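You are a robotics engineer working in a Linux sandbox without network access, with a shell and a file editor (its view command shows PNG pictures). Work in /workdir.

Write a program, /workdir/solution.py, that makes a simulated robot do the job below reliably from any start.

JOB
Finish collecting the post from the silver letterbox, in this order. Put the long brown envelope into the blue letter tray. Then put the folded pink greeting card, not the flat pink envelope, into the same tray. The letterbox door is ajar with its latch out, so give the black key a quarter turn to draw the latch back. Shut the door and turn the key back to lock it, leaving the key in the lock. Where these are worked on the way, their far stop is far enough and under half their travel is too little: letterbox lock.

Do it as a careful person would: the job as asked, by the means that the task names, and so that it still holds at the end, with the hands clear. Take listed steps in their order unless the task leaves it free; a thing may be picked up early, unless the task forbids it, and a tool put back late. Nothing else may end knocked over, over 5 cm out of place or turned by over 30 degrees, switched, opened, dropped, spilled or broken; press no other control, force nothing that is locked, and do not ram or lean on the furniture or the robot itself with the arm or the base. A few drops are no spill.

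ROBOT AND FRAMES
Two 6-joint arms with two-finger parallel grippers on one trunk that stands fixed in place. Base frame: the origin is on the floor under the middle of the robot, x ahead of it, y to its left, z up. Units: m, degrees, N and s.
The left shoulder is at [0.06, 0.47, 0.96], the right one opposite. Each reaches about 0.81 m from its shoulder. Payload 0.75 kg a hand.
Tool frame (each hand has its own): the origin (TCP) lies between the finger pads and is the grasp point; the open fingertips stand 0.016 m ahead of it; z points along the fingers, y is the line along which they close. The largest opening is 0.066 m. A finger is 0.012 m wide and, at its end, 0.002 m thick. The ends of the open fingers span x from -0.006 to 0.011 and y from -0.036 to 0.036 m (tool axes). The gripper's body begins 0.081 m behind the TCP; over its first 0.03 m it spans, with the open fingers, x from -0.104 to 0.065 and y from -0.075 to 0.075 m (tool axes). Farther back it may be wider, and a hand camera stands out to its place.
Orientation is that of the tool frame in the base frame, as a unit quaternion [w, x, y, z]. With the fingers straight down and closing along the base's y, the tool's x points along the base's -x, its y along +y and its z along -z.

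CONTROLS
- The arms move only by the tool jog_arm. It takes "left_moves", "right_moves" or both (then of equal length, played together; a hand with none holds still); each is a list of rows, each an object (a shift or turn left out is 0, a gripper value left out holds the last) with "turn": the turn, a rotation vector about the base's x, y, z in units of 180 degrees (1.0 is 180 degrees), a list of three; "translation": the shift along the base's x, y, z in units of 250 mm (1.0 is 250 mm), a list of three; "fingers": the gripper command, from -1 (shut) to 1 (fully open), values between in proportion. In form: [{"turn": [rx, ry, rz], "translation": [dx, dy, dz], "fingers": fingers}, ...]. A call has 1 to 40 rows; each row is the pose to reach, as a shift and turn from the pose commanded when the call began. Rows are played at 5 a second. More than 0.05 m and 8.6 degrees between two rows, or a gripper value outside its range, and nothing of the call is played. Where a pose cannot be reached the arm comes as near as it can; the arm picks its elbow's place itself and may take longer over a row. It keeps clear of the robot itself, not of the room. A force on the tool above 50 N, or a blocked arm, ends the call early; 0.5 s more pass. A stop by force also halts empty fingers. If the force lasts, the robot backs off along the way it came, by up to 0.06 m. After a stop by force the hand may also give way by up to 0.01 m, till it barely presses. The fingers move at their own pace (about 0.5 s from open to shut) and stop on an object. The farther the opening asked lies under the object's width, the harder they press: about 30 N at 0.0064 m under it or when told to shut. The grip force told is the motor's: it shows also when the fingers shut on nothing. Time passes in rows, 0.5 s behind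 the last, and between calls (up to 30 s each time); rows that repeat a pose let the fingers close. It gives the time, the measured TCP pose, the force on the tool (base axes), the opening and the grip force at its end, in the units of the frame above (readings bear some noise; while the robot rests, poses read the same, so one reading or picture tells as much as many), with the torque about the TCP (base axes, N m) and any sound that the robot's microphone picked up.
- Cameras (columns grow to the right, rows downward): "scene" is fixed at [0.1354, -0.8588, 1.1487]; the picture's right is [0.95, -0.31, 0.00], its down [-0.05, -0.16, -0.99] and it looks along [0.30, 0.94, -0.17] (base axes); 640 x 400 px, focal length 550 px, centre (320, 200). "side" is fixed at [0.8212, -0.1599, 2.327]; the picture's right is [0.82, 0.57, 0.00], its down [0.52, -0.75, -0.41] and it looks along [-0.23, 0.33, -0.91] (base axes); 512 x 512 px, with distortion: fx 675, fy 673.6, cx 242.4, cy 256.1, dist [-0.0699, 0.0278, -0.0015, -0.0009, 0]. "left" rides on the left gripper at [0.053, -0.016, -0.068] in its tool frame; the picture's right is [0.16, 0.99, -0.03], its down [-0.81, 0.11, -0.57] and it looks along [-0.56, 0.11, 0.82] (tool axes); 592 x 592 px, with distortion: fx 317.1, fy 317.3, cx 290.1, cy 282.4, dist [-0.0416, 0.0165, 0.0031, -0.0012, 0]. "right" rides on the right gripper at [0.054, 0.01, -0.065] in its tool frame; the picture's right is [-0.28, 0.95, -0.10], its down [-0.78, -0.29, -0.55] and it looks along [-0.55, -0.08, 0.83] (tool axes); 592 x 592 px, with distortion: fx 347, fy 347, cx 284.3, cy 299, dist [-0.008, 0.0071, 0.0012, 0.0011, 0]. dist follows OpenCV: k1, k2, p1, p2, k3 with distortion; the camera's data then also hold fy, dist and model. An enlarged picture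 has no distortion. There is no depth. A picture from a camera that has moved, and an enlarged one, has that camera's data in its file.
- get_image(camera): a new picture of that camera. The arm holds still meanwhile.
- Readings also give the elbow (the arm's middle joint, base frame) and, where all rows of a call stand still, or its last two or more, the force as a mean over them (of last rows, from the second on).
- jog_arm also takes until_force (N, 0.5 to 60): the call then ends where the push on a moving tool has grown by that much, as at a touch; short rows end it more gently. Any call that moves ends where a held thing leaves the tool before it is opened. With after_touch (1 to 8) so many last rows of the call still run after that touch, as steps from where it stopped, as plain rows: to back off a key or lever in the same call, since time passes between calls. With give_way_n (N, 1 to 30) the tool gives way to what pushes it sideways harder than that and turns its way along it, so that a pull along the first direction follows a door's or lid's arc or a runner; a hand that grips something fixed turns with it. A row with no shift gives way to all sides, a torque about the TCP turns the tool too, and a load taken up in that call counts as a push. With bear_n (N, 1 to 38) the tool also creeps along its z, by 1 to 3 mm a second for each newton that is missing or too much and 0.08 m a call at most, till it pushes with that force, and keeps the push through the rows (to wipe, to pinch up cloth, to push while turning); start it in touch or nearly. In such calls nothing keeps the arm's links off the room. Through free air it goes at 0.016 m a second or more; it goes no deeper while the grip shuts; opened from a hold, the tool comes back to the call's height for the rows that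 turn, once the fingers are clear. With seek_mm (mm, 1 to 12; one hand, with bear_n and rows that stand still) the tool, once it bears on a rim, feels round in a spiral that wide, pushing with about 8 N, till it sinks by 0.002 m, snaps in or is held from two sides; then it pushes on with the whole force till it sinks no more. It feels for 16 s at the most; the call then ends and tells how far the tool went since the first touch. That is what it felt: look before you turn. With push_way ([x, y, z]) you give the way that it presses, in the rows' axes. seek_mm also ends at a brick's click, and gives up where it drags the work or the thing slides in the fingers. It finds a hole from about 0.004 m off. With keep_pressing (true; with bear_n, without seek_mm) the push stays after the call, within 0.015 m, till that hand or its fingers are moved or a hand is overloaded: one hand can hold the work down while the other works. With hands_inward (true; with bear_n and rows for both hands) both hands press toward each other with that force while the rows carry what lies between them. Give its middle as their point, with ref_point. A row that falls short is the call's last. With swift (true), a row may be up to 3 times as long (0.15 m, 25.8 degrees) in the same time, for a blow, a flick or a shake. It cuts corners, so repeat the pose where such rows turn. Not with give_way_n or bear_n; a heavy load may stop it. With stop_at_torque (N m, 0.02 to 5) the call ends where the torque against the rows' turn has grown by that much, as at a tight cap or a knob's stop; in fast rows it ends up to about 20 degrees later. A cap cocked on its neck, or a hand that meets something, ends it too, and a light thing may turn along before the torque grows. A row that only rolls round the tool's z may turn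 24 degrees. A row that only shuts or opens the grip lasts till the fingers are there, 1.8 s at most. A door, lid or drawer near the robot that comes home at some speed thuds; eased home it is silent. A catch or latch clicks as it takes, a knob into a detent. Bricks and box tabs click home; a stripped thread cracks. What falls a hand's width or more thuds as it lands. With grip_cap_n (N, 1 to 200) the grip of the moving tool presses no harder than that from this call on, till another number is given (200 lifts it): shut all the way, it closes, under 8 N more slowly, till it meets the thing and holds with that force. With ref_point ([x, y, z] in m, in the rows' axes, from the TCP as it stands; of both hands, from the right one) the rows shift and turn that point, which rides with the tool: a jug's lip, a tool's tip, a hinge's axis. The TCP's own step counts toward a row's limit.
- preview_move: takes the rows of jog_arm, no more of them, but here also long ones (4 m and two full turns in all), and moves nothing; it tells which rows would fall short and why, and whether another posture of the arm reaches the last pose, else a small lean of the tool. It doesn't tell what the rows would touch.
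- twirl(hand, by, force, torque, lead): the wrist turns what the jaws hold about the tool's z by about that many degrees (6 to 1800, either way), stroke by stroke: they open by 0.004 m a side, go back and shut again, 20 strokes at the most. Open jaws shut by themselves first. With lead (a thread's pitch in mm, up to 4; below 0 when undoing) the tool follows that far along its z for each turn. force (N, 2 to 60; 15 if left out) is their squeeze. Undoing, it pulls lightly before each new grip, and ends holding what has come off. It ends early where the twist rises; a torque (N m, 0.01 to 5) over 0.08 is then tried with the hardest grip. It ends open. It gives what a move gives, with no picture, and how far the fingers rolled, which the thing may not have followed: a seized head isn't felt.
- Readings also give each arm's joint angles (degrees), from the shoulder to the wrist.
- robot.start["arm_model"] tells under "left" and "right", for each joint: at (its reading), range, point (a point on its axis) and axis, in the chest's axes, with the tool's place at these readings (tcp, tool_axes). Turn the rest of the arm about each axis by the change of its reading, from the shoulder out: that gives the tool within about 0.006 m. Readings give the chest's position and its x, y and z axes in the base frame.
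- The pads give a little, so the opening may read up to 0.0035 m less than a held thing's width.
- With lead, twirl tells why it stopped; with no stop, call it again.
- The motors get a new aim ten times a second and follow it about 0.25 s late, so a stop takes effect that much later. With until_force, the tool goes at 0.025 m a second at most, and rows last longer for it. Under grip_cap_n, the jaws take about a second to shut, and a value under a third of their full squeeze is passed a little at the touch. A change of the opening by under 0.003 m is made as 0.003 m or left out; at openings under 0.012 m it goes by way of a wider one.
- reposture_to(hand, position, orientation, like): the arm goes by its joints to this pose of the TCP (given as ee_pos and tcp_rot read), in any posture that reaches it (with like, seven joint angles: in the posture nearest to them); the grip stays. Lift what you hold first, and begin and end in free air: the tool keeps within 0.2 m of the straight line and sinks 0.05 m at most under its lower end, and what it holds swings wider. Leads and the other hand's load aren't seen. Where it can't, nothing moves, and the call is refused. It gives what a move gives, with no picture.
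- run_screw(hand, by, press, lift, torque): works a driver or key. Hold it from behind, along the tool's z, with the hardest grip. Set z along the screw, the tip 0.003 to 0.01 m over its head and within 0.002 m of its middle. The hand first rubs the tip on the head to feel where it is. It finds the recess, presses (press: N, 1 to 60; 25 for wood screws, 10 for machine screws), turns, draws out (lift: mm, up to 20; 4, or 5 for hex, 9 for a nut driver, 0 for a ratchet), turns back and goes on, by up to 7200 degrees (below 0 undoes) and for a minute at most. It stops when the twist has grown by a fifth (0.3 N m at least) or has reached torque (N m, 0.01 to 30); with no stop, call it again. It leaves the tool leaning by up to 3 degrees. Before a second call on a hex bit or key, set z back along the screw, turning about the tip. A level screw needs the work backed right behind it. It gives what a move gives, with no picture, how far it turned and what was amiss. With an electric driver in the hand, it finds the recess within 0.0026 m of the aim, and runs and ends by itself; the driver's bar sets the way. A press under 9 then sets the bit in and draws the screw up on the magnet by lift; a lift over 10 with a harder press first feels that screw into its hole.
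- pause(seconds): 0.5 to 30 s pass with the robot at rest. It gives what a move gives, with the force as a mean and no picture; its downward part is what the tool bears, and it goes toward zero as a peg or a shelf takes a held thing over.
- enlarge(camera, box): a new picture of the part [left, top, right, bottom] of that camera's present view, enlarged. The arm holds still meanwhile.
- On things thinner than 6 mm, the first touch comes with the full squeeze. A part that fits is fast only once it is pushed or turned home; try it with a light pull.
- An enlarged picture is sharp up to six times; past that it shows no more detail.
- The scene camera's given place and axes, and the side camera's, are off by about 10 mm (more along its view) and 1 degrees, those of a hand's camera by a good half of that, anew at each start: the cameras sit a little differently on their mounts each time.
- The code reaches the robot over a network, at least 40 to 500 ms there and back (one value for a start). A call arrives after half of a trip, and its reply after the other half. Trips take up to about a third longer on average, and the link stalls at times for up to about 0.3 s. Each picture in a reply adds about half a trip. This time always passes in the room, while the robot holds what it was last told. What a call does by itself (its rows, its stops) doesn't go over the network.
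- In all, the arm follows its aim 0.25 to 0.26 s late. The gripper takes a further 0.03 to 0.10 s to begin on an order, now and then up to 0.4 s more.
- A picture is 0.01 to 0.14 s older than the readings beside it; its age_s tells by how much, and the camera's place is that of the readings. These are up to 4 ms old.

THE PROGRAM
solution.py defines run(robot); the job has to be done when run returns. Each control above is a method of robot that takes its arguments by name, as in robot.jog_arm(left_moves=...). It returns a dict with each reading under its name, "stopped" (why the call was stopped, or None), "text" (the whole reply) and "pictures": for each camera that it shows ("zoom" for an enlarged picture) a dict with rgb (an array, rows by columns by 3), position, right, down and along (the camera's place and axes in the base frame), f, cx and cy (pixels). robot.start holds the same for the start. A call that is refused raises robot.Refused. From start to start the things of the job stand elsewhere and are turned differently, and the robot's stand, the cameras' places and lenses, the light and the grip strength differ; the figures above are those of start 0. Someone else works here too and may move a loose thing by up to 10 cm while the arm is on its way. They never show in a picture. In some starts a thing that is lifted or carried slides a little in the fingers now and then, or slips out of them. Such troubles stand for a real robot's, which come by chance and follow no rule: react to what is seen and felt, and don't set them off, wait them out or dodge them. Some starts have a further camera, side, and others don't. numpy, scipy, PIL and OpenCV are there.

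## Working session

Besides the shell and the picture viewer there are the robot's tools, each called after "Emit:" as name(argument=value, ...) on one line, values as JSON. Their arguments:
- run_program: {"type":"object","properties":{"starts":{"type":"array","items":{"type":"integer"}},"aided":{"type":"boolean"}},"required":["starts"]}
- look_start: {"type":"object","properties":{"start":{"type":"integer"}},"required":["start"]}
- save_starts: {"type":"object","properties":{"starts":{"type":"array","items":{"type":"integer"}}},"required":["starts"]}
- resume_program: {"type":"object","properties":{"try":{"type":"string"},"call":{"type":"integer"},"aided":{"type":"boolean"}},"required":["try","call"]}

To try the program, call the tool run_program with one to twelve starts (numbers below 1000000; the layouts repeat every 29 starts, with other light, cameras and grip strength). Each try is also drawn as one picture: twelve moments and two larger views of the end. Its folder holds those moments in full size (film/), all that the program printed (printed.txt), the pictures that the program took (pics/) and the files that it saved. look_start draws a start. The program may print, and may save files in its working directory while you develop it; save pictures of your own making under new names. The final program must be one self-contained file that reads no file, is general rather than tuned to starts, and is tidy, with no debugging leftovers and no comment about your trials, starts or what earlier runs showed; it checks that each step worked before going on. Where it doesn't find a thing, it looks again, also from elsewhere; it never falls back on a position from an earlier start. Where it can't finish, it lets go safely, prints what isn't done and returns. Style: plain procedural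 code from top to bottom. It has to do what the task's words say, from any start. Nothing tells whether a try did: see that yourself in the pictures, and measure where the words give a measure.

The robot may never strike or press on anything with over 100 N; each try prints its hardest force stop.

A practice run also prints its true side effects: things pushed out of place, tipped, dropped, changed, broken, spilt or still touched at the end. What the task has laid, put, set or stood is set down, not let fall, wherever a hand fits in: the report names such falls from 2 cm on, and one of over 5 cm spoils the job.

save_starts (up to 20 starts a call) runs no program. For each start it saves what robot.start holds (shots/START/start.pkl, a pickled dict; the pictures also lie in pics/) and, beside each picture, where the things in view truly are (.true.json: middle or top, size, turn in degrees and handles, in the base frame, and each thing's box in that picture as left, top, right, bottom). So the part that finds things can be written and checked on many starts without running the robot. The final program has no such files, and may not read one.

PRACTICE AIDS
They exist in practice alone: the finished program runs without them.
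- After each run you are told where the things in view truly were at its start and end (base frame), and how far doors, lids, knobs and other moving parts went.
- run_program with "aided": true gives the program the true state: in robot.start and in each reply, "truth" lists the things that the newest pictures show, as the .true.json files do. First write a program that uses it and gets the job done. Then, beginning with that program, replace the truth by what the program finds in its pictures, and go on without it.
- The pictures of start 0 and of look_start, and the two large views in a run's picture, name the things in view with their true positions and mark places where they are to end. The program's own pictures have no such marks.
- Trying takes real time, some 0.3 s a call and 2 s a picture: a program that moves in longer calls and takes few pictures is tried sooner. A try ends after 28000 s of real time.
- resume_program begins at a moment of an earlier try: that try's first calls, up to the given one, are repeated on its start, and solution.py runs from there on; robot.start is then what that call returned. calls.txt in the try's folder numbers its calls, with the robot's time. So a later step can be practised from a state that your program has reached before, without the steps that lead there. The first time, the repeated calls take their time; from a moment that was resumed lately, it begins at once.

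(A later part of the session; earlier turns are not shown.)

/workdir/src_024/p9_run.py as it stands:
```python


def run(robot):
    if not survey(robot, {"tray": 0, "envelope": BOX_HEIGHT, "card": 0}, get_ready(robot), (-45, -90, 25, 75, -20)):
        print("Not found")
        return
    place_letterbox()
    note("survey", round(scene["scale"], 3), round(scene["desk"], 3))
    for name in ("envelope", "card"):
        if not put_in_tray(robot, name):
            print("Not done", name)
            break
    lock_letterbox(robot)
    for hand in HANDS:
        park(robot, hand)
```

```bash
cd /workdir && cat src/p1_arm.py src/p2_shapes.py
```

```text
"""Put the brown envelope and the pink card into the blue tray, then shut and lock the letterbox.

Poses are 4 x 4 matrices, lengths are metres and angles degrees.
"""
import itertools

import cv2
import numpy as np
from scipy.optimize import least_squares
from scipy.spatial.distance import cdist
from scipy.spatial.transform import Rotation

# ---------------------------------------------------------------- frames

X, Y, Z = 0, 1, 2


def turn(axis, degrees):
    """Rotation about a coordinate axis; an array of angles gives an array of poses."""
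    angle = np.radians(degrees)
    pose = np.tile(np.eye(4), np.shape(angle) + (1, 1))
    i, j = (axis + 1) % 3, (axis + 2) % 3
    pose[..., i, i] = pose[..., j, j] = np.cos(angle)
    pose[..., j, i] = np.sin(angle)
    pose[..., i, j] = -pose[..., j, i]
    return pose


def shift(x=0.0, y=0.0, z=0.0):
    offset = np.stack(np.broadcast_arrays(x, y, z), axis=-1)
    pose = np.tile(np.eye(4), offset.shape[:-1] + (1, 1))
    pose[..., :3, 3] = offset
    return pose


def nudge(six):
    """Pose from a shift and a rotation vector in radians."""
    pose = np.eye(4)
    pose[:3, :3] = cv2.Rodrigues(np.array(six[3:], float))[0]
    pose[:3, 3] = six[:3]
    return pose


def inverse(pose):
    return np.linalg.inv(pose)


def apply(pose, points):
    return np.asarray(points, float) @ pose[:3, :3].T + pose[:3, 3]


def heading(vector):
    return np.degrees(np.arctan2(vector[1], vector[0]))


def wrap(degrees, period=360):
    return (degrees + period / 2) % period - period / 2


def difference(start, end):
    """Shift and rotation vector, in base axes, that lead from one pose to another."""
    rotation = Rotation.from_matrix(end[:3, :3] @ start[:3, :3].T)
    return end[:3, 3] - start[:3, 3], rotation.as_rotvec(degrees=True)


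def between(start, end, step=0.015):
    """Poses along the straight way from start (left out) to end."""
    move, spin = difference(start, end)
    count = int(max(np.linalg.norm(move) / step, np.linalg.norm(spin) / 6)) + 1
    poses = np.tile(start, (count, 1, 1))
    part = np.arange(1, count + 1)[:, None] / count
    poses[:, :3, :3] = Rotation.from_rotvec(part * spin, degrees=True).as_matrix() @ start[:3, :3]
    poses[:, :3, 3] += part * move
    return poses


def pointing(yaw, pitch, roll):
    """Tool orientation: fingers heading yaw, dipped by pitch; at roll 0 the camera hangs below."""
    return turn(Z, yaw) @ turn(Y, 90 + np.asarray(pitch)) @ turn(Z, roll)


# ---------------------------------------------------------------- kinematics

HANDS = ("left", "right")
OTHER = {"left": "right", "right": "left"}
SHOULDER = {"left": np.array([0.06, 0.47, 0.96]), "right": np.array([0.06, -0.47, 0.96])}
JOINT_SIGN = {"left": np.array([-1, 1, 1, -1, 1, -1]), "right": np.ones(6)}
UPPER_ARM, FOREARM, WRIST_TO_TCP, ELBOW_OFFSET = 0.3059, 0.3, 0.1997, 11.23
JOINT_LOW = np.array([-170, -75, 22, -171, -102, -171])
JOINT_HIGH = np.array([170, 69, 165, 171, 123, 171])
FULL_OPENING = 0.066
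PADS = np.array([0.0025, 0, 0.013])  # where the fingers pinch, in the tool frame


def link_poses(hand, joints):
    """Frames of upper arm (at the shoulder), forearm (at the elbow) and tool; z runs along each."""
    q = np.moveaxis(np.asarray(joints, float), -1, 0)
    upper = shift(*SHOULDER[hand]) @ turn(Z, q[0]) @ turn(Y, q[1] + ELBOW_OFFSET)
    fore = upper @ shift(z=UPPER_ARM) @ turn(Y, q[2] - ELBOW_OFFSET)
    wrist = fore @ shift(z=FOREARM) @ turn(Z, q[3]) @ turn(Y, q[4]) @ turn(Z, q[5])
    return upper, fore, wrist @ shift(z=WRIST_TO_TCP)


def tool_pose(hand, joints):
    return link_poses(hand, joints)[2]


def joints_for(hand, poses, bend):
    """Joint angles for tool poses, with the wrist bent the way of bend (+1 or -1)."""
    wrist = poses[..., :3, 3] - WRIST_TO_TCP * poses[..., :3, 2] - SHOULDER[hand]
    x, y, z = np.moveaxis(wrist, -1, 0)
    cosine = (x * x + y * y + z * z - UPPER_ARM**2 - FOREARM**2) / (2 * UPPER_ARM * FOREARM)
    elbow = np.arccos(np.clip(cosine, -1, 0.985))
    lean = np.arctan2(np.hypot(x, y), z)
    lean = lean - np.arctan2(FOREARM * np.sin(elbow), UPPER_ARM + FOREARM * np.cos(elbow))
    waist, lean, elbow = np.degrees([np.arctan2(y, x), lean, elbow])
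    m = turn(Y, -lean - elbow) @ turn(Z, -waist) @ poses
    angles = np.degrees([np.arctan2(bend * m[..., 1, 2], bend * m[..., 0, 2]),
                         bend * np.arccos(np.clip(m[..., 2, 2], -1, 1)),
                         np.arctan2(bend * m[..., 2, 1], -bend * m[..., 2, 0])])
    return np.stack([waist, lean - ELBOW_OFFSET, elbow + ELBOW_OFFSET, *angles], axis=-1)


# ---------------------------------------------------------------- moving

# Each arm's true joint angles are those that it reads plus an offset, which the cameras measure.
arms = {hand: {"offset": np.zeros(6), "trim": np.zeros(6)} for hand in HANDS}


def set_offset(hand, offset):
    joints = arms[hand]["read"] + offset
    arms[hand].update(offset=offset, joints=joints, pose=tool_pose(hand, joints))


def take_readings(reply):
    for hand in HANDS:
        w, x, y, z = reply[hand + "_tcp_rot"]
        pose = shift(*reply[hand + "_ee_pos"])
        pose[:3, :3] = Rotation.from_quat([x, y, z, w]).as_matrix()
        joints = np.delete(reply[hand + "_joint angles"], 2) * JOINT_SIGN[hand]
        finer = joints_for(hand, pose, 1 if joints[4] > 0 else -1)
        arms[hand].update(opening=reply[hand + "_grip_width"],
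                          read=finer if np.abs(finer - joints).max() < 0.7 else joints)
        set_offset(hand, arms[hand]["offset"])


def command_for(hand, joints, way):
    """The command that brings the soft joints to these angles, moving each the given way."""
    load = 0.4 + 4.0 * np.sin(np.radians(joints[1] + joints[2]))
    load += 6.6 * np.sin(np.radians(joints[1] + ELBOW_OFFSET))
    sag = np.array([0, 0.17 + 0.159 * load, 0.3, 0, 0.17, 0])
    friction = np.array([0.14, 0.44 + 0.089 * abs(load), 0.42, 0.15, 0.27, 0.1])
    return joints - arms[hand]["offset"] - arms[hand]["trim"] - sag + way * friction


def reposture(robot, hand, command):
    """Go to a command by the joints. Returns whether the arm did."""
    pose = tool_pose(hand, command)
    x, y, z, w = Rotation.from_matrix(pose[:3, :3]).as_quat()
    try:
        reply = robot.reposture_to(hand=hand, position=pose[:3, 3].tolist(), orientation=[w, x, y, z],
                                   like=np.insert(command * JOINT_SIGN[hand], 2, 0).tolist())
    except robot.Refused:
        return False
    take_readings(reply)
    arms[hand]["aim"] = arms[hand]["read"] if reply["stopped"] else command
    return not reply["stopped"]


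def reset_aim(robot, hand):
    """Command the pose that the arm rests in, so that later rows count from a known pose."""
    arms[hand]["aim"] = arms[hand]["read"]
    reposture(robot, hand, command_for(hand, arms[hand]["joints"], 0))


def subdivide(hand, start, end, step, angle):
    """Joint angles from start (left out) to end, so close that the tool moves by step and angle."""
    probe = tool_pose(hand, np.linspace(start, end, 9))
    moves = np.linalg.norm(np.diff(probe[:, :3, 3], axis=0), axis=1)
    traces = np.einsum("nij,nij->n", probe[1:, :3, :3], probe[:-1, :3, :3])
    spins = np.degrees(np.arccos(np.clip((traces - 1) / 2, -1, 1)))
    count = max(8 * moves.max() / step, 8 * spins.max() / angle, np.abs(end - start).max() / angle)
    return list(np.linspace(start, end, int(count) + 2)[1:])


def play(robot, hand, commands, opening=None):
    """Send joint commands as tool rows. Returns whether all of them were played."""
    arm = arms[hand]
    for first in range(0, len(commands), 40):
        chunk, rows = commands[first:first + 40], []
        for pose in tool_pose(hand, chunk):
            move, spin = difference(tool_pose(hand, arm["aim"]), pose)
            rows.append({"translation": (move / 0.25).tolist(), "turn": (spin / 180).tolist()})
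            if opening is not None:
                rows[-1]["fingers"] = float(2 * opening / FULL_OPENING - 1)
        reply = robot.jog_arm(**{hand + "_moves": rows})
        take_readings(reply)
        arm.update(aim=chunk[-1], slipped="left the tool" in str(reply["stopped"]))
        if reply["stopped"] or "out of reach" in reply["text"] or np.abs(arm["read"] - arm["aim"]).max() > 12:
            note("ASTRAY", arm["joints"], arm["aim"], [l[-75:] for l in reply["text"].split("\n") if "out of reach" in l])
            reset_aim(robot, hand)
            return False
    return True


def with_wrist_flips(start, path):
    """Add corners so that the other joints rest while the wrist bends through straight."""
    corners = [start]
    for corner in path:
        last = corners[-1]
        if last[4] * corner[4] < 0:
            straight = last + (corner - last) * last[4] / (last[4] - corner[4])
            corners += [straight + [0, 0, 0, 0, np.clip(end[4], -18, 18), 0] for end in (last, corner)]
        corners.append(corner)
    return corners[1:]


def follow(robot, hand, path, step=0.035, opening=None):
    """Move through joint angles. Returns whether the move ran to its end."""
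    arm = arms[hand]
    previous = resting = arm["joints"]
    commands, way = [arm["aim"]], np.zeros(6)
    for corner in with_wrist_flips(previous, path):
        for previous in subdivide(hand, previous, corner, step, min(7.5, 3 + 200 * step)):
            moving = np.abs(previous - resting) > 0.1
            way = np.where(moving, np.sign(previous - resting), way)
            resting = np.where(moving, previous, resting)
            commands += subdivide(hand, commands[-1], command_for(hand, previous, way), 0.048, 8.3)
    return play(robot, hand, commands[1:], opening)


def straight_path(hand, joints, poses, step=0.015):
    """Joint angles that lead the tool from a posture straight through the poses."""
    way = [tool_pose(hand, joints)]
    for pose in np.reshape(poses, (-1, 4, 4)):
        way.extend(between(way[-1], pose, step))
    path = joints_for(hand, np.array(way[1:]), np.sign(joints[4]))
    return np.unwrap(np.vstack([joints, path]), period=360, axis=0)[1:]


def glide(robot, hand, poses, step=0.015, opening=None):
    path = straight_path(hand, arms[hand]["joints"], poses, step)
    return follow(robot, hand, np.clip(path, JOINT_LOW - 2, JOINT_HIGH + 1), 1.2 * step, opening)


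def aimed_by_wrist(hand, pose):
    """The pose nearest to the given one at the pads that leaves shoulder and elbow at rest."""
    wrist = apply(arms[hand]["pose"], [0, 0, -WRIST_TO_TCP])
    arm = pose[:3, :3] @ (PADS + [0, 0, WRIST_TO_TCP])
    wanted = apply(pose, PADS) - wrist
    aimed = nudge([*wrist, *np.cross(arm, wanted) / (arm @ wanted)])
    aimed[:3, :3] = aimed[:3, :3] @ pose[:3, :3]
    return aimed @ shift(z=WRIST_TO_TCP)


def pads_miss(hand, pose):
    """How far the pads lie beside and short of their place in the given pose."""
    miss = apply(inverse(arms[hand]["pose"]) @ pose, PADS) - PADS
    return np.hypot(*miss[:2]), miss[2]


def settle(robot, hand, pose, tolerance=0.002):
    """Go to a pose in free air and correct until the readings agree with it."""
    arm = arms[hand]
    for _ in range(8):
        beside, short = pads_miss(hand, pose)
        turned = np.linalg.norm(difference(arm["pose"], pose)[1])
        note("~%.0f/%.0f" % (beside * 1000, short * 1000))
        if beside > 0.008 or abs(short) > 1.5 * tolerance or turned > 4:
            goal = straight_path(hand, arm["joints"], pose)[-1]
            if not glide(robot, hand, pose):
                return False
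            arm["trim"] = np.clip(arm["trim"] + 0.3 * np.clip(arm["joints"] - goal, -1, 1), -1.5, 1.5)
        elif beside > tolerance:
            glide(robot, hand, aimed_by_wrist(hand, pose))
        else:
            break
    return np.hypot(*pads_miss(hand, pose)) < 0.005


def set_opening(robot, hand, opening):
    return play(robot, hand, [command_for(hand, arms[hand]["joints"], 0)] * 3, opening)

# ---------------------------------------------------------------- shapes
# Sizes are nominal; the cameras measure the factor scene["scale"] that they are multiplied by.

STAND_TOP = np.array(list(itertools.product(np.linspace(-0.25, 0.2, 16), np.linspace(-0.62, 0.62, 40), [0.82])))
ARM_FEET = [place + apply(shift(z=z), radius * turn(Z, range(0, 360, 30))[:, :3, 0])
            for place in SHOULDER.values() for z, radius in ((-0.11, 0.09), (-0.05, 0.075), (0.02, 0.06))]
BOX_HALF = np.array([0.048, 0.103, 0.14])  # x runs into the box, y towards the hinge
BOX_HINGE = np.array([-0.0428, 0.0823, -0.003])  # from the box's middle, level with the lock
BOX_UNDER_ENVELOPE, AJAR = np.array([-0.0095, -0.028, -0.14]), 25  # first guesses for the search
ENVELOPE_LENGTH, ENVELOPE_WIDTH = 0.22, 0.115
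TRAY_LENGTH, TRAY_WIDTH, TRAY_HEIGHT = 0.3255, 0.2395, 0.06
CARD_HEIGHT, CARD_WIDTH, CARD_SPREAD = 0.1415, 0.1015, 15.5

# The door's frame has its origin where the lock's axis meets the panel; x runs into the box.
DOOR_HINGE = np.array([0.002, 0.1388, 0.0])
DOOR_EXTENT = np.array([[-0.006, -0.031, -0.121], [0.008, 0.141, 0.127]])
KEY_BOW, BOW_RADIUS, BOW_THICKNESS = np.array([-0.015, 0.0, 0.0]), 0.0112, 0.005
PUSH_SPOT = np.array([-0.004, 0.0, 0.04])

# The picture on the door, by how much blue light its inks take: leaves, lettering and a bouquet.
PRINT_CELL, PRINT_LEFT, PRINT_TOP, PRINT_SHADES = 0.003, 0.126, 0.0945, " .:-=+*#%@"
DOOR_PRINT = """
|+++*+#+*.                            .:-++==+|
|++++++=*                             :*+=+===|
|=++==+:=.                            ::==*+=+|
|=+=+==:--                            =---=-==|
|-==+-::                                .:.=--|
|:.:=. =                                +  :-=|
|=:-.  .                                :  -: |
|=  -                                      .- |
|   :  .                                   -  |
|      ....                                   |
|      :..                                    |
|                                             |
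|                                             |
|                                             |
|                                             |
|                                             |
|        .     .     -   := .=    .* .=- .    |
|        +.    :*.:#::   =+  %:-  -*+=#+==    |
|      .:=*    .* -%-:   #:::::-. =.#:::#     |
|      :#.-    == -*=*  .@:.::--   ++.-:=:    |
|     --#   +  -*:++=*= :%:.::--  :%*=%:++    |
|     *-#  .=+ -* :..:   #:.:.::  :@#-%-++    |
|    =*:#  +-* -#-#.:%   #:++ =*  =#+%@-*+    |
|    ...%--%:  -#.%.:%   #:++.=*  .+= #:++    |
|       =**=    . =..:   = :: :.   -: =.-:    |
|                                             |
|                          ::                 |
|                          --.                |
|                     ...::--    .            |
|                   .:--=+-==: ...            |
|                 -=--=+**+++=--:             |
|              .  :===-=*#++*+=-.: :.         |
|              .::-=*+**=**+++*+=:--:         |
|              ::=-++=##+=+++*#*=-=:          |
|              .:=-=++#**-*#**#*+--           |
|             ::-=*##+**++*+**+++=-           |
|             .--=#%#*=+*+*+**#***:           |
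|             .=:*#%*-  +-:=-==+++=.          |
|            ..+=*##=: .-:+-:=++==-           |
|            :-=-++*=:.-. =*+-*=++-.          |
|           :-===++=+=== .-+-=##++-:.         |
|            :.-+*++**#*--*+-=*#+-.:.         |
|             :.:=+===%#*###++**=-            |
|             :   +==+%+=*%##-=-.             |
|                 :.:-#*=+**+-.               |
|                      *%=+-:-.               |
|                      .+    -.               |
|                     ..:   .-.               |
|                       .                     |
|                     .-*:                    |
|                    -=#*++.                  |
|                   .-+**===                  |
|                    -=*+=-=                  |
|                   .-:+=---                  |
|                   ..:=-...                  |
|                      .                      |
"""


def box_corners(low, high):
    return np.array(list(itertools.product(*zip(low, high))))


def wall(start, end, height):
    return np.array([[*start, 0], [*end, 0], [*end, height], [*start, height]])


def tray_parts():
    """Floor and walls; the side towards +x is low between two corner stubs."""
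    x, y = TRAY_LENGTH / 2, TRAY_WIDTH / 2
    rim = [(x, y - 0.025), (x, y), (-x, y), (-x, -y), (x, -y), (x, 0.025 - y)]
    walls = [wall(a, b, TRAY_HEIGHT) for a, b in zip(rim, rim[1:])]
    return walls + [box_corners((-x, -y, 0), (x, y, 0.007))]


def card_parts():
    """Two leaves standing on their lower edges; they open towards +x."""
    x, y = CARD_WIDTH * turn(Z, CARD_SPREAD)[:2, 0]
    return [wall((-x / 2, 0), (x / 2, side * y), CARD_HEIGHT) for side in (-1, 1)]


def rectangle(x, y):
    return np.array([(-1, -1, 0), (1, -1, 0), (1, 1, 0), (-1, 1, 0)]) * [x, y, 0] / 2


def fallen_card_parts():
    """One leaf lying flat and the other rising over it; they open towards +x."""
    leaf = rectangle(CARD_WIDTH, CARD_HEIGHT)
    return [leaf, apply(shift(-CARD_WIDTH / 2) @ turn(Y, -2 * CARD_SPREAD) @ shift(CARD_WIDTH / 2), leaf)]


def finger_parts(opening, whole=False):
    """The fingers' tips, or the whole fingers, in the tool frame."""
    points = [(-2.6, 0, 16), (7.3, 0, 16), (-2.6, 1.5, 16), (7.3, 1.5, 16),
              (-14.7, 3.2, -20), (12, 3.2, -20), (-12, 16.6, -20), (14.8, 16.6, -20)]
    if whole:
        points += [(-32, 4, -70), (-32, 36, -70), (22, 4, -55), (22, 34, -50)]
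    points = np.array(points) / 1000 + [0, opening / 2, 0]
    return [points, points * [1, -1, 1]]


# Each shape is a list of convex parts, given by their corners.
SHAPES = {"envelope": [rectangle(ENVELOPE_WIDTH, ENVELOPE_LENGTH)], "tray": tray_parts(),
          "card": card_parts(), "fallen card": fallen_card_parts()}
LEVELS = {"envelope": 2 * BOX_HALF[2], "door": BOX_HALF[2] + BOX_HINGE[2]}  # the others stand on the desk
```

```bash
cd /workdir && cat src/p7_lock.py src/p9_run.py dev/x.py
```

```text
# ---------------------------------------------------------------- the lock

LATCH_OUT, LATCH_IN = 0, 90  # the lock's two stops
KEY_PLAY, MOST_PRY = 17, 38
key = {"twist": LATCH_OUT, "handled": False, "drawn": 0.0, "skew": 0}  # once drawn out, it may stand askew


def ajar():
    return wrap(heading(scene["box"][:, 0]) - heading(scene["door"][:, 0]))


def box_behind(door, angle):
    """The box's pose if its door stands ajar by that angle."""
    return door @ shift(*scene["scale"] * DOOR_HINGE) @ turn(Z, angle) @ shift(*-scene["scale"] * BOX_HINGE)


def expect_door(door, angle):
    suppose("door", door)
    scene["box"] = box_behind(scene["door"], angle)


def observe_door(view):
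    """Learn the door's place from a view. Returns its pose as that view shows it, or None."""
    angle = ajar()
    for swing in (0, 12, -12, -24):
        door, match, quality = find_door(view, swung(scene["door"], swing))
        note("door", round(quality, 2), six(scene["door"], door))
        if quality > 0.7:
            expect_door(door, angle)
            learn({"view": view, "name": "door", "match": match, "pose": door})
            place_view(view)
            return find_door(view, scene["door"])[0]
    return None


def observe_box(view, door):
    """Learn the box's heading: that along which the lines on its top run."""
    light = np.log(view["smooth"].mean(axis=2) + 15)
    hidden = np.float32(view["blind"] | grow(silhouette(view, door, [scene["scale"] * box_corners(*DOOR_EXTENT)]), 3))
    x, y = np.meshgrid(np.arange(-0.1, 0.07, 0.001), np.linspace(-0.08, 0.08, 50))
    top = scene["scale"] * np.stack([x, y, 0 * x + BOX_HALF[2]], axis=-1)
    angles, scores = np.arange(-6, 60, 0.5), []
    for angle in angles:
        pixels = project(view, apply(box_behind(door, angle), top))
        slopes = np.clip(np.gradient(sample(light, pixels), axis=1), -0.08, 0.08) * (sample(hidden, pixels, 1.0) == 0)
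        scores.append(np.sum(slopes.mean(axis=0) ** 2))
    note("BOX", angles[np.argmax(scores)], "%.1f" % (max(scores) / np.median(scores)), state())
    scene["box"] = box_behind(scene["door"], angles[np.argmax(scores)])


def unseated(drawn, skew):
    """Where a key that is drawn out stands, in the door's frame."""
    return turn(Z, skew) @ shift(-drawn)


def observe_key(view, door, states):
    """Learn from its dark bow which of the states (twist, drawn, skew) the key is in."""
    rim = BOW_RADIUS * turn(Z, range(0, 360, 20))[:, :3, 0]
    bow = scene["scale"] * (KEY_BOW + np.vstack([rim + [0, 0, side * BOW_THICKNESS / 2] for side in (-1, 1)]))
    middle = apply(door, bow.mean(axis=0))
    zoom = 3000 * np.linalg.norm(middle - view["pose"][:3, 3]) / view["lens"][0, 0]
    warp = np.diag([zoom, zoom, 1])
    warp[:2, 2] = 80 - zoom * project(view, middle)
    dark = cv2.warpAffine(-np.log(view["smooth"].max(axis=2) + 15), warp[:2], (160, 160), borderMode=cv2.BORDER_REPLICATE)
    crop = dict(view, lens=warp @ view["lens"], rgb=dark)
    scores = {}
    for twist, drawn, skew in states:
        shape = np.float32(silhouette(crop, door @ unseated(drawn, skew) @ turn(X, twist), [bow]))[3:-3, 3:-3]
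        shape -= cv2.GaussianBlur(shape, (0, 0), 6)
        scores[twist, drawn, skew] = cv2.matchTemplate(dark, shape, cv2.TM_CCORR).max() / (np.linalg.norm(shape) + 1e-6)
    key["twist"], key["drawn"], key["skew"] = max(scores, key=scores.get)
    note("KEY", key["twist"], round(1000 * key["drawn"]), key["skew"], round(max(scores.values())), state())


def look_at_letterbox(robot, plan):
    """Look down on the letterbox with the hand of a plan. Returns whether it was found."""
    hand = plan["hand"]
    park(robot, OTHER[hand])
    corners = apply(scene["box"], scene["scale"] * box_corners((-0.09, -0.09, -0.07), (0.03, 0.09, 0.14)))
    for eye in ((-0.27, 0, 0.27), (-0.35, -0.08, 0.33)):
        posture = viewpoint(open_views[hand], corners, plan["joints"][0], eye=apply(scene["box"], eye))
        travel(robot, hand, posture, opening=FULL_OPENING)
        view = take_view(robot, hand)
        door = observe_door(view)
        if door is not None:
            observe_box(view, door)
            if key["handled"]:
                loose = itertools.product([key["twist"]], (0.007, 0.01, 0.013), range(-12, 13, 4))
                observe_key(view, door, [(key["twist"], 0, 0), (key["twist"], 0.002, 0), *loose])
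            return True
    return False


def look_at_key(robot, hand):
    """Look at door and key from close by. Returns the door's pose as seen, or None."""
    view = take_view(robot, hand)
    door = observe_door(view)
    if door is not None:
        observe_key(view, door, [(twist, key["drawn"], key["skew"]) for twist in range(-30, 121, 3)])
    return door


def push_door(robot, plan, angle):
    """Push the door with the fingertips until it stands ajar by that angle."""
    hand, pushed = plan["hand"], swung(scene["door"], ajar() - angle)
    before = scene["door"] @ shift(-0.03) @ plan["grip"]
    note("push", hand, round(plan["cost"], 1), plan["index"])
    if travel(robot, hand, plan["joints"][0], opening=0.0) and settle(robot, hand, before, 0.004):
        glide(robot, hand, pushed @ plan["grip"], 0.004)
        expect_door(pushed, angle)
        glide(robot, hand, before, 0.006)


def pry_angle(hand, thickness):
    """How far the hand is twisted against the bow, by how far the bow has pried the fingers open."""
    angles = np.radians(np.arange(50))
    widths = 0.0093 * np.tan(angles) + thickness / np.cos(angles)
    return np.interp(arms[hand]["opening"], widths, np.degrees(angles))


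def let_go(robot, plan, door, lock):
    """Open the fingers round the twisted bow, then untwist slowly, so that the key doesn't rattle out."""
    hand, way = plan["hand"], np.sign(plan["reach"] - lock)
    for pry, gap in ((12, 0.0066), (32, 0.011)):
        twist = lock + way * min(KEY_PLAY + pry, abs(plan["reach"] - lock))
        if way * (twist - key["twist"]) > 2:
            glide(robot, hand, key_pose(door, twist, plan["lean"]), 0.004)
        set_opening(robot, hand, gap)
    key["twist"] = lock
    glide(robot, hand, key_pose(door, lock, plan["lean"]), 0.001)


def twist_key(robot, plan, door, stop):
    """Turn the pinched key until the lock is felt at a stop, then let go. Returns whether it got there."""
    hand, twist, way = plan["hand"], key["twist"], np.sign(plan["reach"] - key["twist"])
    thickness, pry = arms[hand]["opening"], 0
    lack = way * (stop - twist) + KEY_PLAY  # what the lock still has to turn
    while lack > -5 and pry < MOST_PRY and way * (plan["reach"] - twist) > 1:
        step = min(np.clip(min(lack - 4, MOST_PRY - pry), 5, 24), way * (plan["reach"] - twist))
        key["twist"] = twist = twist + way * step
        if not glide(robot, hand, key_pose(door, twist, plan["lean"]), 0.004):
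            return False
        pry = pry_angle(hand, thickness)
        before, lack = lack, way * (stop - twist) + KEY_PLAY + pry
        note("t%.0f w%.1f" % (twist, arms[hand]["opening"] * 1000), state())
        if lack < 4 and before - lack < step / 3:
            break
    let_go(robot, plan, door, stop - way * (lack if lack > 4 else 0))
    return lack < 4


def stroke(robot, plan, door, angle, stop):
    """Pinch the key, swing the door by it to an angle, turn it and let go. Returns if it met the stop."""
    hand, lean, turned = plan["hand"], plan["lean"], False
    set_opening(robot, hand, 0.035)
    if settle(robot, hand, key_pose(door @ unseated(key["drawn"], key["skew"]), key["twist"], lean), 0.001):
        set_opening(robot, hand, 0.0)
        key["handled"] = True
        note("held", arms[hand]["opening"])
        if 0.002 < arms[hand]["opening"] < 0.008:
            straight = door @ shift(-key["drawn"])
            door = shift(z=0.0005) @ swung(door, max(0, ajar() - angle))
            expect_door(door, np.clip(angle, 0, ajar()))
            if glide(robot, hand, [key_pose(each, key["twist"], lean) for each in (straight, door)], 0.004):
                turned = twist_key(robot, plan, door, stop)
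        if arms[hand]["opening"] > 0.002:
            set_opening(robot, hand, 0.025)
    glide(robot, hand, arms[hand]["pose"] @ shift(z=-KEY_READY), 0.006)
    set_opening(robot, hand, FULL_OPENING)
    return turned


def plan_turning(angle, stop):
    """The next move towards having the door at an angle and the lock at a stop: a stroke or a push."""
    door, swing = scene["door"], max(0, ajar() - angle)
    goal = stop + np.sign(stop - 45) * (KEY_PLAY + MOST_PRY)
    plan = plan_stroke(door, swing, key["twist"], goal)
    note("stroke", plan["hand"], plan["lean"], plan["reach"], round(plan["cost"], 1), "ajar", round(ajar(), 1))
    if swing > 5 and plan["cost"] > PUSH_COST + plan_stroke(swung(door, swing), 0, key["twist"], goal)["cost"]:
        return plan_push(door, swing)
    return plan


def turn_key(robot, angle, stop, tries=8):
    """Bring the door to an angle and turn the key to a stop. Returns whether it is seen to stand there."""
    for _ in range(tries):
        if not look_at_letterbox(robot, plan_turning(angle, stop)):
            return False
        plan = plan_turning(angle, stop)
        hand, planned = plan["hand"], key["twist"]
        if plan["cost"] >= IMPOSSIBLE:
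            return False
        park(robot, OTHER[hand])
        if "grip" in plan:
            push_door(robot, plan, max(angle - 2, 0))
        elif travel(robot, hand, plan["joints"][0], opening=FULL_OPENING):
            settle(robot, hand, key_pose(scene["door"], planned, plan["lean"], KEY_READY), 0.003)
            door = look_at_key(robot, hand)
            if door is not None and abs(key["twist"] - planned) < 20:
                turned = stroke(robot, plan, door, angle, stop)
                if look_at_key(robot, hand) is not None and turned and abs(key["twist"] - stop) < 13:
                    return True
    return False


def lock_letterbox(robot):
    """Draw the latch back, shut the door and lock it. Returns whether it is seen shut with the key in."""
    for _ in range(2):
        if not (turn_key(robot, 12, LATCH_IN) and turn_key(robot, -1.5, LATCH_OUT)
                and look_at_letterbox(robot, plan_turning(0, LATCH_OUT))):
            return False
        if ajar() < 4:
            if key["drawn"] > 0.005:
                turn_key(robot, 0, LATCH_OUT, tries=1)
            return True
    return False


# ---------------------------------------------------------------- the job

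def do_job(robot):
    """Work through the steps in their order. Returns what isn't done, or None."""
    views = get_ready(robot)
    if not find(robot, ["envelope"], views):
        return "the brown envelope wasn't found, so nothing was begun"
    place_letterbox()
    if not (find(robot, ["card"], views) and find(robot, ["tray"], views)):
        return "the card or the tray wasn't found, so nothing was begun"
    place_letterbox()
    note("survey", round(scene["scale"], 3), round(scene["desk"], 3))
    if not put_in_tray(robot, ["envelope"]):
        return "the envelope and the card aren't in the tray, and the letterbox isn't locked"
    if not put_in_tray(robot, ["card", "fallen card"]):
        return "the card isn't in the tray, and the letterbox isn't locked"
    if not lock_letterbox(robot):
        return "the letterbox isn't seen to be shut and locked with its key in"
    return None


def run(robot):
    undone = do_job(robot)
    for hand in HANDS:
        park(robot, hand)
    if undone:
        print("Not done:", undone)


# ---- dev wrapper
import pickle,copy,traceback
LOG=[]; TRUE={}; CALL=[0]
np.set_printoptions(precision=0,suppress=True,linewidth=200)
def six(a,b):
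    d=inverse(a)@b; return np.r_[d[:3,3]*1000,Rotation.from_matrix(d[:3,:3]).as_rotvec(degrees=True)].round().astype(int).tolist()
def note(*a):
    t=' '.join(str(x) for x in a).replace('np.float64',''); LOG.append({'kind':'note','text':t,'call':CALL[0]}); open('notes.txt','a').write('%d %s\n'%(CALL[0],t))
def state():
    g=lambda n,k='now':TRUE.get(n,{}).get(k)
    return 'L%s D%s'%(g('letterbox lock'),g('letterbox door'))+(' T%s'%g('letterbox','tilt') if g('letterbox','tilt') else '')
class Spy:
    def __init__(s,r): s.r=r; s.start=r.start; s.Refused=r.Refused; s.log('start',{},r.start)
    def log(s,n,k,r):
        T={t['name']:t for t in r.get('truth',[])}; TRUE.update(T)
        LOG.append({'kind':n,'call':CALL[0],'args':k if n!='jog_arm' else {a:len(b) for a,b in k.items() if isinstance(b,list)},'truth':T,'scene':copy.deepcopy(scene),'mounts':dict(mounts),'casts':dict(casts),'key':dict(key),'belief':copy.deepcopy(belief),'arms':copy.deepcopy(arms),
          'reply':{a:b for a,b in r.items() if a not in('pictures','truth')},'pictures':{c:{a:b for a,b in p.items() if a!='rgb'} for c,p in r.get('pictures',{}).items()}})
        if r.get('stopped'): note('STOP',r['stopped'])
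        if 'heard' in r.get('text',''): note([l for l in r['text'].split('\n') if 'heard' in l][0])
    def __getattr__(s,n):
        def f(**k):
            try: r=getattr(s.r,n)(**k)
            except s.Refused as e: note('REFUSED',n,e); raise
            CALL[0]+=1; s.log(n,k,r); return r
        return f
_run=run
def run(robot):
    try: _run(Spy(robot))
    except Exception: note(traceback.format_exc()); print(traceback.format_exc()[-600:])
    pickle.dump(LOG,open('log.pkl','wb'))
```

```bash
cd /workdir && cat src/p3_see.py src/p4_things.py
```

```text
# ---------------------------------------------------------------- what is believed
# One vector holds all unknowns, with a covariance; every good sighting improves it.

JOINT_DOUBT = (0.7, 0.7, 0.7, 2.2, 1.8, 2.4)  # offsets of an arm's joints
CAMERA_DOUBT = (0.01, 0.01, 0.015, 0.014, 0.014, 0.014)  # error of a fixed camera's pose
PLACE_DOUBT = (0.1, 0.1, 0.002, 30)  # a thing's x, y, nominal height over the desk, and heading
DOUBTS = {"room": (0.06, 0.06), "left": JOINT_DOUBT, "right": JOINT_DOUBT,
          "scene": CAMERA_DOUBT, "side": CAMERA_DOUBT, **dict.fromkeys([*SHAPES, "door"], PLACE_DOUBT)}
SLOT = {name: slice(end - len(DOUBTS[name]), end)
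        for name, end in zip(DOUBTS, itertools.accumulate(map(len, DOUBTS.values())))}

belief = {"covariance": np.diag(np.concatenate(list(DOUBTS.values())) ** 2)}
belief["mean"] = np.pad([1.03, 0.71], (0, len(belief["covariance"]) - 2))  # scale and desk height first
scene = {}  # the scale, the desk's height and the poses of the things, as they are believed to be
mounts = {}  # each hand camera's pose in its tool frame
casts = {}  # the colour in which each camera shows white


def place_of(name, values):
    scale, desk = values[SLOT["room"]]
    x, y, level, yaw = values[SLOT[name]]
    return shift(x, y, desk + scale * level) @ turn(Z, yaw)


def believe(values):
    belief["mean"] = values
    scene["scale"], scene["desk"] = values[SLOT["room"]]
    scene.update({name: place_of(name, values) for name in scene if name in SLOT})
    for hand in HANDS:
        set_offset(hand, values[SLOT[hand]])


def suppose(name, pose):
    """Forget where a thing was: it is now somewhere near pose."""
    slot, values, covariance = SLOT[name], belief["mean"].copy(), belief["covariance"]
    values[slot] = *pose[:2, 3], LEVELS.get(name, 0), heading(pose[:, 0])
    covariance[slot, :] = covariance[:, slot] = 0
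    covariance[slot, slot] = np.diag(PLACE_DOUBT) ** 2
    scene[name] = pose
    believe(values)


def learn(sighting):
    """Improve the belief by a sighting. Returns False, and keeps it, if the two disagree."""
    view, name, match = sighting["view"], sighting["name"], sighting["match"]
    distance = np.linalg.norm(sighting["pose"][:3, 3] - view["pose"][:3, 3])
    blur = np.hypot(0.3, 0.001 * view["lens"][0, 0] / distance)
    weights = 1 / np.hypot(5.5 * blur, 3 * edge_misses(view, sighting["pose"], match) ** 2)
    root = np.linalg.cholesky(belief["covariance"])
    wobble = np.repeat([0.002, 0.006], 3) * (1 if view["camera"] in HANDS else 0.2)

    def misses(steps):
        values = belief["mean"] + root @ steps[6:]
        moved = dict(view, pose=camera_pose(view, values) @ nudge(steps[:6] * wobble))
        resize = np.diag([values[0] / scene["scale"]] * 3 + [1])
        return np.r_[steps, weights * edge_misses(moved, place_of(name, values) @ resize, match)]

    fit = least_squares(misses, np.zeros(len(root) + 6), method="lm", max_nfev=600)
    note("chi%.0f" % (2 * fit.cost))
    if 2 * fit.cost > 35:
        return False
    belief["covariance"] = root @ inverse(fit.jac.T @ fit.jac)[6:, 6:] @ root.T
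    believe(belief["mean"] + root @ fit.x[6:])
    return True


# ---------------------------------------------------------------- pictures

def make_view(picture, camera):
    """An undistorted picture with its camera's data."""
    rgb = np.ascontiguousarray(picture["rgb"], np.uint8)
    lens = np.array([[picture["f"], 0, picture["cx"]],
                     [0, picture.get("fy", picture["f"]), picture["cy"]], [0, 0, 1]])
    bend = np.array(picture.get("dist", np.zeros(5)), float)
    maps = cv2.initUndistortRectifyMap(lens, bend, None, lens, rgb.shape[1::-1], cv2.CV_32FC1)
    given = shift(*picture["position"])
    axes = np.transpose([picture["right"], picture["down"], picture["along"]])
    given[:3, :3] = Rotation.from_matrix(axes).as_matrix()
    view = {"camera": camera, "lens": lens, "given": given,
            "rgb": cv2.remap(rgb, *maps, cv2.INTER_LINEAR, borderMode=cv2.BORDER_REPLICATE),
            "border": cv2.remap(np.ones(rgb.shape[:2], np.uint8), *maps, cv2.INTER_NEAREST) == 0}
    view["smooth"] = cv2.GaussianBlur(view["rgb"].astype(np.float32), (0, 0), 0.9)
    if camera in HANDS:
        view.update(read=arms[camera]["read"], opening=arms[camera]["opening"])
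        mounts.setdefault(camera, inverse(tool_pose(camera, view["read"])) @ given)
    place_view(view)
    return view


def camera_pose(view, values):
    camera = view["camera"]
    if camera in HANDS:
        return tool_pose(camera, view["read"] + values[SLOT[camera]]) @ mounts[camera]
    return view["given"] @ nudge(values[SLOT[camera]])


def place_view(view):
    """Put a view where its camera is believed to have been; blank out the robot's fingers and stand."""
    view["pose"] = camera_pose(view, belief["mean"])
    view["screened"] = view["border"].copy()
    if view["camera"] in HANDS:
        view["tool"] = view["pose"] @ inverse(mounts[view["camera"]])
        view["screened"] |= grow(silhouette(view, view["tool"], finger_parts(view["opening"], whole=True)), 4)
    view["blind"] = view["screened"] | silhouette(view, np.eye(4), [STAND_TOP, *ARM_FEET])


def take_view(robot, camera):
    return make_view(robot.get_image(camera=camera)["pictures"][camera], camera)


def project(view, points):
    seen = (points - view["pose"][:3, 3]) @ view["pose"][:3, :3]
    lens = view["lens"]
    return seen[..., :2] / np.maximum(seen[..., 2:], 0.004) * lens[[0, 1], [0, 1]] + lens[:2, 2]


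def rays(view, pixels):
    pixels = np.atleast_2d(pixels)
    return np.c_[pixels, np.ones(len(pixels))] @ inverse(view["lens"]).T @ view["pose"][:3, :3].T


def sample(image, pixels, outside=0.0):
    """Image values at a two-dimensional array of pixel positions."""
    return cv2.remap(image.astype(np.float32, copy=False), np.clip(pixels, -9, 9999).astype(np.float32),
                     None, cv2.INTER_LINEAR, borderValue=outside)


def grow(mask, pixels):
    disc = cv2.getStructuringElement(cv2.MORPH_ELLIPSE, (2 * pixels + 1,) * 2)
    return cv2.dilate(mask.astype(np.uint8), disc) > 0


def silhouette(view, pose, parts):
    mask = np.zeros(view["rgb"].shape[:2], np.uint8)
    for part in parts:
        ahead = apply(inverse(view["pose"]) @ pose, part)[:, 2] > -0.02
        if ahead.any():
            pixels = np.clip(project(view, apply(pose, part[ahead])), -20000, 20000)
            cv2.fillPoly(mask, [cv2.convexHull(np.round(pixels).astype(np.int32))], 1)
    return mask > 0


def outline(view, pose, parts, spacing):
    """Points of a shape that lie on its outline in the view, with the outward normals there."""
    points, normals, hulls = [], [], []
    for part in parts:
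        pixels = project(view, apply(pose, part))
        hull = cv2.convexHull(pixels.astype(np.float32), returnPoints=False).ravel()
        after = np.roll(hull, -1)
        edges = pixels[after] - pixels[hull]
        lengths = np.hypot(*edges.T) + 1e-9
        outward = edges[:, ::-1] * [1, -1] / lengths[:, None]
        hulls.append((outward, (outward * pixels[hull]).sum(axis=1)))
        counts = np.clip(lengths / spacing, 1, 150).astype(int)
        edge = np.repeat(range(len(hull)), counts)
        along = np.concatenate([(np.arange(count) + 0.5) / count for count in counts])[:, None]
        points.append(part[hull[edge]] * (1 - along) + part[after[edge]] * along)
        normals.append(outward[edge])
    points, normals = np.vstack(points), np.vstack(normals)
    beside = project(view, apply(pose, points)) + normals
    free = np.all([(beside @ outward.T > limits).any(axis=1) for outward, limits in hulls], axis=0)
    return points[free], normals[free]


def edge_misses(view, pose, match):
    """Pixels by which matched points miss their edges."""
    points, pixels, normals = match
    return ((project(view, apply(pose, points)) - pixels) * normals).sum(axis=1)


def soften(misses, knee=1.0):
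    """Residuals whose squares grow only slowly for outliers."""
    return np.sign(misses) * knee * np.sqrt(np.log1p((misses / knee) ** 2))


def fit_pose(view, match, pose, knee, noise, prior=None, steps=5):
    """Pose that best explains a match, for a thing that stands about upright.

    prior, if given, is the expected place and how far off its coordinates may be.
    """
    points, pixels, normals = match
    for _ in range(steps):
        placed = apply(pose, points)
        misses = edge_misses(view, pose, match)
        moved = project(view, placed + 1e-5 * np.eye(3)[:, None])
        slopes = (((moved - pixels) * normals).sum(axis=2) - misses).T / 1e-5
        weights = 1 / np.sqrt(1 + (misses / knee) ** 2) / noise
        rows = [np.c_[slopes, np.cross(placed - pose[:3, 3], slopes), misses] * weights[:, None],
                np.eye(6, 7) / np.array([[0.1], [0.1], [0.1], [0.5], [0.5], [0.5]]),
                np.array([[0, 0, 0, 0, 1, 0, pose[0, 2]], [0, 0, 0, -1, 0, 0, pose[1, 2]]]) / 0.04]
        if prior:
            rows.append(np.c_[np.eye(3, 6), pose[:3, 3] - prior[0]] / np.reshape(prior[1], (-1, 1)))
        rows = np.vstack(rows)
        change = -np.linalg.lstsq(rows[:, :6], rows[:, 6], rcond=None)[0]
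        pose = shift(*pose[:3, 3]) @ nudge(change) @ shift(*-pose[:3, 3]) @ pose
    return pose


def calibrate_mount(views):
    """Find a hand camera's true place from the outline of its open fingers."""
    view = dict(views[0], pose=np.eye(4))
    given = inverse(tool_pose(view["camera"], view["read"])) @ view["given"]
    light = np.mean([np.log(v["smooth"].max(axis=2) + 15) for v in views], axis=0)
    tips = finger_parts(view["opening"])
    spread = np.array([0.005] * 3 + [0.008] * 3)

    def fingers_at(error):
        return inverse(given @ nudge(error * spread))

    def refine(error):
        for reach in (24, 12, 6, 3, 1.5):
            points, normals = outline(view, fingers_at(error), tips, spacing=5)
            points, normals = points[points[:, 2] > -0.015], normals[points[:, 2] > -0.015]
            across = normals[:, None]
            line = project(view, apply(fingers_at(error), points))[:, None]
            line = line + np.arange(-reach, reach + 0.1, 0.25)[:, None] * across
            rise = sample(light, line + across) - sample(light, line - across)
            match = points, line[range(len(line)), rise.argmax(axis=1)], normals
            weight = np.clip(rise.max(axis=1) / 0.15, 0, 1)
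            error = least_squares(lambda e: np.r_[
                weight * soften(edge_misses(view, fingers_at(e), match), reach / 3), 0.7 * e], error).x
        return weight.mean(), error

    seeds = [(0, 0, 0)] + list(itertools.product((-1.5, 1.5), repeat=3))
    quality, error = max((refine(np.r_[seed, 0, 0, 0.0]) for seed in seeds), key=lambda fit: fit[0])
    mounts[view["camera"]] = given @ nudge(error * spread)
    note("mount", round(quality, 2))


# ---------------------------------------------------------------- the door

def print_template():
    rows = [[PRINT_SHADES.index(cell) for cell in row[1:-1]] for row in DOOR_PRINT.strip().split("\n")]
    return cv2.resize(np.float32(rows) / 12.5, None, fx=2, fy=2, interpolation=cv2.INTER_CUBIC)


def print_points(cells):
    """Door-frame points of template pixels (column, row)."""
    across, down = np.moveaxis((cells + 0.5) * PRINT_CELL / 2, -1, 0)
    return scene["scale"] * np.stack([0 * across, PRINT_LEFT - across, PRINT_TOP - down], axis=-1)


def flatten_door(view, door, size, margin):
    """The door's ink as seen from straight ahead, and where it can be seen."""
    width, height = size[1] + 2 * margin, size[0] + 2 * margin
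    cells = np.stack(np.meshgrid(np.arange(3 * width), np.arange(3 * height)), axis=-1)
    pixels = project(view, apply(door, print_points((cells - 1) / 3 - margin)))
    key = scene["scale"] * box_corners((-0.027, -0.013, -0.012), (0, 0.013, 0.012))
    hidden = view["blind"] | silhouette(view, door, [key])
    blue = cv2.resize(sample(view["rgb"][..., 2], pixels), (width, height), interpolation=cv2.INTER_AREA)
    seen = cv2.resize(sample(hidden, pixels, 1.0), (width, height), interpolation=cv2.INTER_AREA) == 0
    white = cv2.morphologyEx(cv2.blur(blue, (3, 3)) * seen, cv2.MORPH_DILATE, np.ones((37, 37)))
    white = cv2.GaussianBlur(white * seen, (0, 0), 8) / (cv2.GaussianBlur(np.float32(seen), (0, 0), 8) + 1e-6)
    return np.float32(np.clip(1 - blue / (white + 1), 0, 1) * seen), seen


def match_door(view, door, margin):
    """Match the door's print near a guessed pose. Returns the match and its correlation."""
    template = print_template()
    ink, seen = flatten_door(view, door, template.shape, margin)
    weight = np.float32(seen)

    def detail(image, weight, fine):
        near, wide = (cv2.GaussianBlur(image * weight, (0, 0), size)
                      / (cv2.GaussianBlur(weight, (0, 0), size) + 1e-3) for size in (fine, 9))
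        return (near - wide) * weight

    blur = 2.0 if margin > 20 else 1.0
    wanted, found = detail(template, np.ones_like(template), 0.8 * blur), detail(ink, weight, blur)
    corner = cv2.minMaxLoc(cv2.matchTemplate(found, wanted, cv2.TM_CCORR))[3]
    warp = np.float32([[1, 0, corner[0]], [0, 1, corner[1]], [0, 0, 1]])
    try:
        if margin > 20:
            quality, warp[:2] = cv2.findTransformECC(wanted, found, warp[:2].copy(), cv2.MOTION_AFFINE,
                                                     (3, 40, 1e-4), np.uint8(seen), 1)
        else:
            quality, warp = cv2.findTransformECC(wanted, found, warp, cv2.MOTION_HOMOGRAPHY,
                                                 (3, 60, 1e-5), np.uint8(seen), 1)
    except cv2.error:
        return None, 0.0
    cells = 6.0 * np.argwhere(cv2.blur(template, (5, 5))[::6, ::6] > 0.12)[:, ::-1]
    moved = cv2.perspectiveTransform(cells[None], warp)
    visible = sample(seen, moved)[0] > 0.9
    if visible.sum() < 25:
        return None, 0.0
    pixels = project(view, apply(door, print_points(moved[0, visible] - margin)))
    points = print_points(cells[visible])
    return (points.repeat(2, axis=0), pixels.repeat(2, axis=0), np.tile(np.eye(2), (len(points), 1))), quality


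def find_door(view, door):
    """The door's pose, its match and the quality of that match, starting from a guess."""
    for margin in (40, 22, 4, 4):
        match, quality = match_door(view, door, margin)
        if match is None:
            break
        door = fit_pose(view, match, door, knee=50.0, noise=6.0 if margin > 20 else 1.5)
    return door, match, quality



# ---------------------------------------------------------------- envelope, tray and card

# Middle of the hue, its range to either side, and the least saturation.
COLOURS = {"envelope": (36, 9, 0.33), "tray": (223, 16, 0.27),
           "card": (342, 17, 0.24), "fallen card": (342, 17, 0.24)}


def parts_of(name):
    return [scene["scale"] * part for part in SHAPES[name]]


def calibrate_colours(views):
    """Find a camera's colour cast from what is bright and nearly grey, leaving out the beige floor."""
    greys = np.vstack([view["smooth"][::4, ::4].reshape(-1, 3) + 1 for view in views])
    greys = greys[greys.sum(axis=1) >= np.median(greys.sum(axis=1))]
    greys /= greys.mean(axis=1, keepdims=True)
    tint = np.ptp(greys, axis=1)
    greys = greys[tint <= max(0.35, np.percentile(tint, 20))]
    warmth = greys[:, 0] - greys[:, 2]
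    casts[views[0]["camera"]] = np.median(greys[warmth < np.percentile(warmth, 15) + 0.14], axis=0)


def true_colours(view):
    """Hue, saturation and value, with the cast of light and camera taken out."""
    return np.moveaxis(cv2.cvtColor(np.float32(view["smooth"] / casts[view["camera"]]), cv2.COLOR_RGB2HSV), 2, 0)


def colour_mask(view, name, shaded=False):
    hue, saturation, value = true_colours(view)
    middle, spread, least = COLOURS[name]
    mask = (np.abs(wrap(hue - middle)) < spread) & (saturation > least) & (saturation * value > 5)
    if name == "envelope" and not shaded:
        mask &= value > 0.8 * np.percentile(value, 75)
    mask = cv2.morphologyEx(np.uint8(mask & ~view["blind"]), cv2.MORPH_OPEN, np.ones((3, 3)))
    return cv2.morphologyEx(mask, cv2.MORPH_CLOSE, np.ones((5, 5)))


def patches(view, mask):
    """The largest patches of a mask, each as its middle and its free edge pixels."""
    contours = cv2.findContours(mask, cv2.RETR_EXTERNAL, cv2.CHAIN_APPROX_NONE)[0]
    found = []
    for contour in sorted(contours, key=cv2.contourArea, reverse=True)[:3]:
        moments = cv2.moments(contour)
        if moments["m00"] < 80:
            break
        rim = contour[:, 0].astype(float)
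        along = np.roll(rim, -3, axis=0) - np.roll(rim, 3, axis=0)
        across = (along[:, ::-1] * [-1, 1] / (np.hypot(*along.T)[:, None] + 1e-9))[:, None]
        lines = rim[:, None] + np.arange(-1.5, 2.6, 0.25)[:, None] * across
        contrast = sample(view["smooth"], lines + across) - sample(view["smooth"], lines - across)
        edge = lines[range(len(rim)), np.linalg.norm(contrast, axis=2).argmax(axis=1)]
        edge = edge[sample(view["blind"], lines + across, 1.0).max(axis=1) == 0]
        if len(edge) > 30:
            found.append((np.array([moments["m10"], moments["m01"]]) / moments["m00"], edge))
    return found


def match_outline(view, name, pose, edge):
    """Pair a hundred or so edge pixels with the nearest points on a thing's outline."""
    points, normals = outline(view, pose, parts_of(name), 2 + len(edge) / 150)
    pixels = edge[::len(edge) // 120 + 1]
    nearest = cdist(pixels, project(view, apply(pose, points))).argmin(axis=1)
    return points[nearest], pixels, normals[nearest]


def outline_support(view, name, pose, edge, tolerance):
    """The share of a thing's outline that is in view, and how well it agrees with the edge there."""
    points, _ = outline(view, pose, parts_of(name), tolerance)
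    pixels = project(view, apply(pose, points))
    visible = sample(view["blind"], pixels[None], 1.0)[0] == 0
    near = cdist(pixels[visible], edge[::2]) < tolerance
    return visible.mean(), near.any(axis=1).sum() / (visible.sum() + 1) * np.sqrt(near.any(axis=0).mean())


def fit_shape(view, name, edge, poses, prior, coarse):
    """Fit a thing's shape to edge pixels from several poses and return the best as a sighting."""
    size = np.ptp(edge, axis=0).max()
    fine = 1 + size / 300
    for knees, keep in ((coarse, 4), ((0.04, 0.03, 0.02, 0.01, 0, 0), 1)):
        for knee in np.maximum(np.array(knees) * size, 0.7 * fine):
            poses = [fit_pose(view, match_outline(view, name, pose, edge), pose, knee, 3 * knee, prior, 2)
                     for pose in poses]
        found = []
        for pose in poses:
            seen, agreement = outline_support(view, name, pose, edge, max(knee / 2, 2 * fine))
            agreement -= 0.01 * np.sum(((pose[:3, 3] - prior[0]) / prior[1]) ** 2)
            found.append({"pose": pose, "agreement": agreement, "score": agreement * seen**0.3})
        found.sort(key=lambda each: -each["score"])
        poses = [each["pose"] for each in found[:keep]]
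    return dict(found[0], view=view, name=name, match=match_outline(view, name, poses[0], edge))


def sightings(view, name, height, doubt, shaded=False):
    """Fit a thing's shape to each patch of its colour; it stands at height, give or take doubt."""
    middle_height = np.vstack(parts_of(name))[:, 2].mean()
    yaws = range(0, 180, 45) if name == "envelope" else range(0, 360, 45 if name == "tray" else 30)
    found = []
    for middle, edge in patches(view, colour_mask(view, name, shaded)):
        eye, ray = view["pose"][:3, 3], rays(view, middle)[0]
        depth = (height + middle_height - eye[2]) / min(ray[2], -1e-3)
        place = eye + ray * np.clip(depth, 0.08, 1.7) - [0, 0, middle_height]
        found.append(fit_shape(view, name, edge, [shift(*place) @ turn(Z, yaw) for yaw in yaws],
                               ([*place[:2], height], [1, 1, doubt]), (0.2, 0.1, 0.06)))
    return found


def track(view, name, pose):
    """The sighting of a thing close to where it is expected, or None."""
    mask = colour_mask(view, name, shaded=True)
    labels = cv2.connectedComponents(mask)[1]
    mask = mask * np.isin(labels, labels[grow(silhouette(view, pose, parts_of(name)), 10)])
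    edges = [edge for _, edge in patches(view, mask)]
    if not edges:
        return None
    seeds = [shift(*offset) @ pose for offset in 0.02 * np.vstack([np.zeros(3), np.eye(3), -np.eye(3)])]
    return fit_shape(view, name, np.vstack(edges), seeds, (pose[:3, 3], 0.025), (0.08, 0.06))


def consensus(found):
    """The sightings, best first, that agree on the place which has the most support."""
    def agree(a, b):
        reach = sum(np.linalg.norm(each["pose"][:3, 3] - each["view"]["pose"][:3, 3]) for each in (a, b))
        return a["name"] == b["name"] and np.linalg.norm(a["pose"][:3, 3] - b["pose"][:3, 3]) < 0.04 + 0.08 * reach

    found = [a for a in found if a["score"] > 0.55
             and min(np.linalg.norm(a["pose"][:3, 3] - SHOULDER[hand]) for hand in HANDS) < 1.0]
    groups = [[b for b in found if agree(a, b)] for a in found]
    group = max(groups, key=lambda group: sum(b["score"] ** 2 for b in group), default=[])
    return sorted(group, key=lambda a: -a["score"] - 0.1 * sum(
        b["score"] * (a["pose"][:3, 0] @ b["pose"][:3, 0] > 0.95) for b in group))
```

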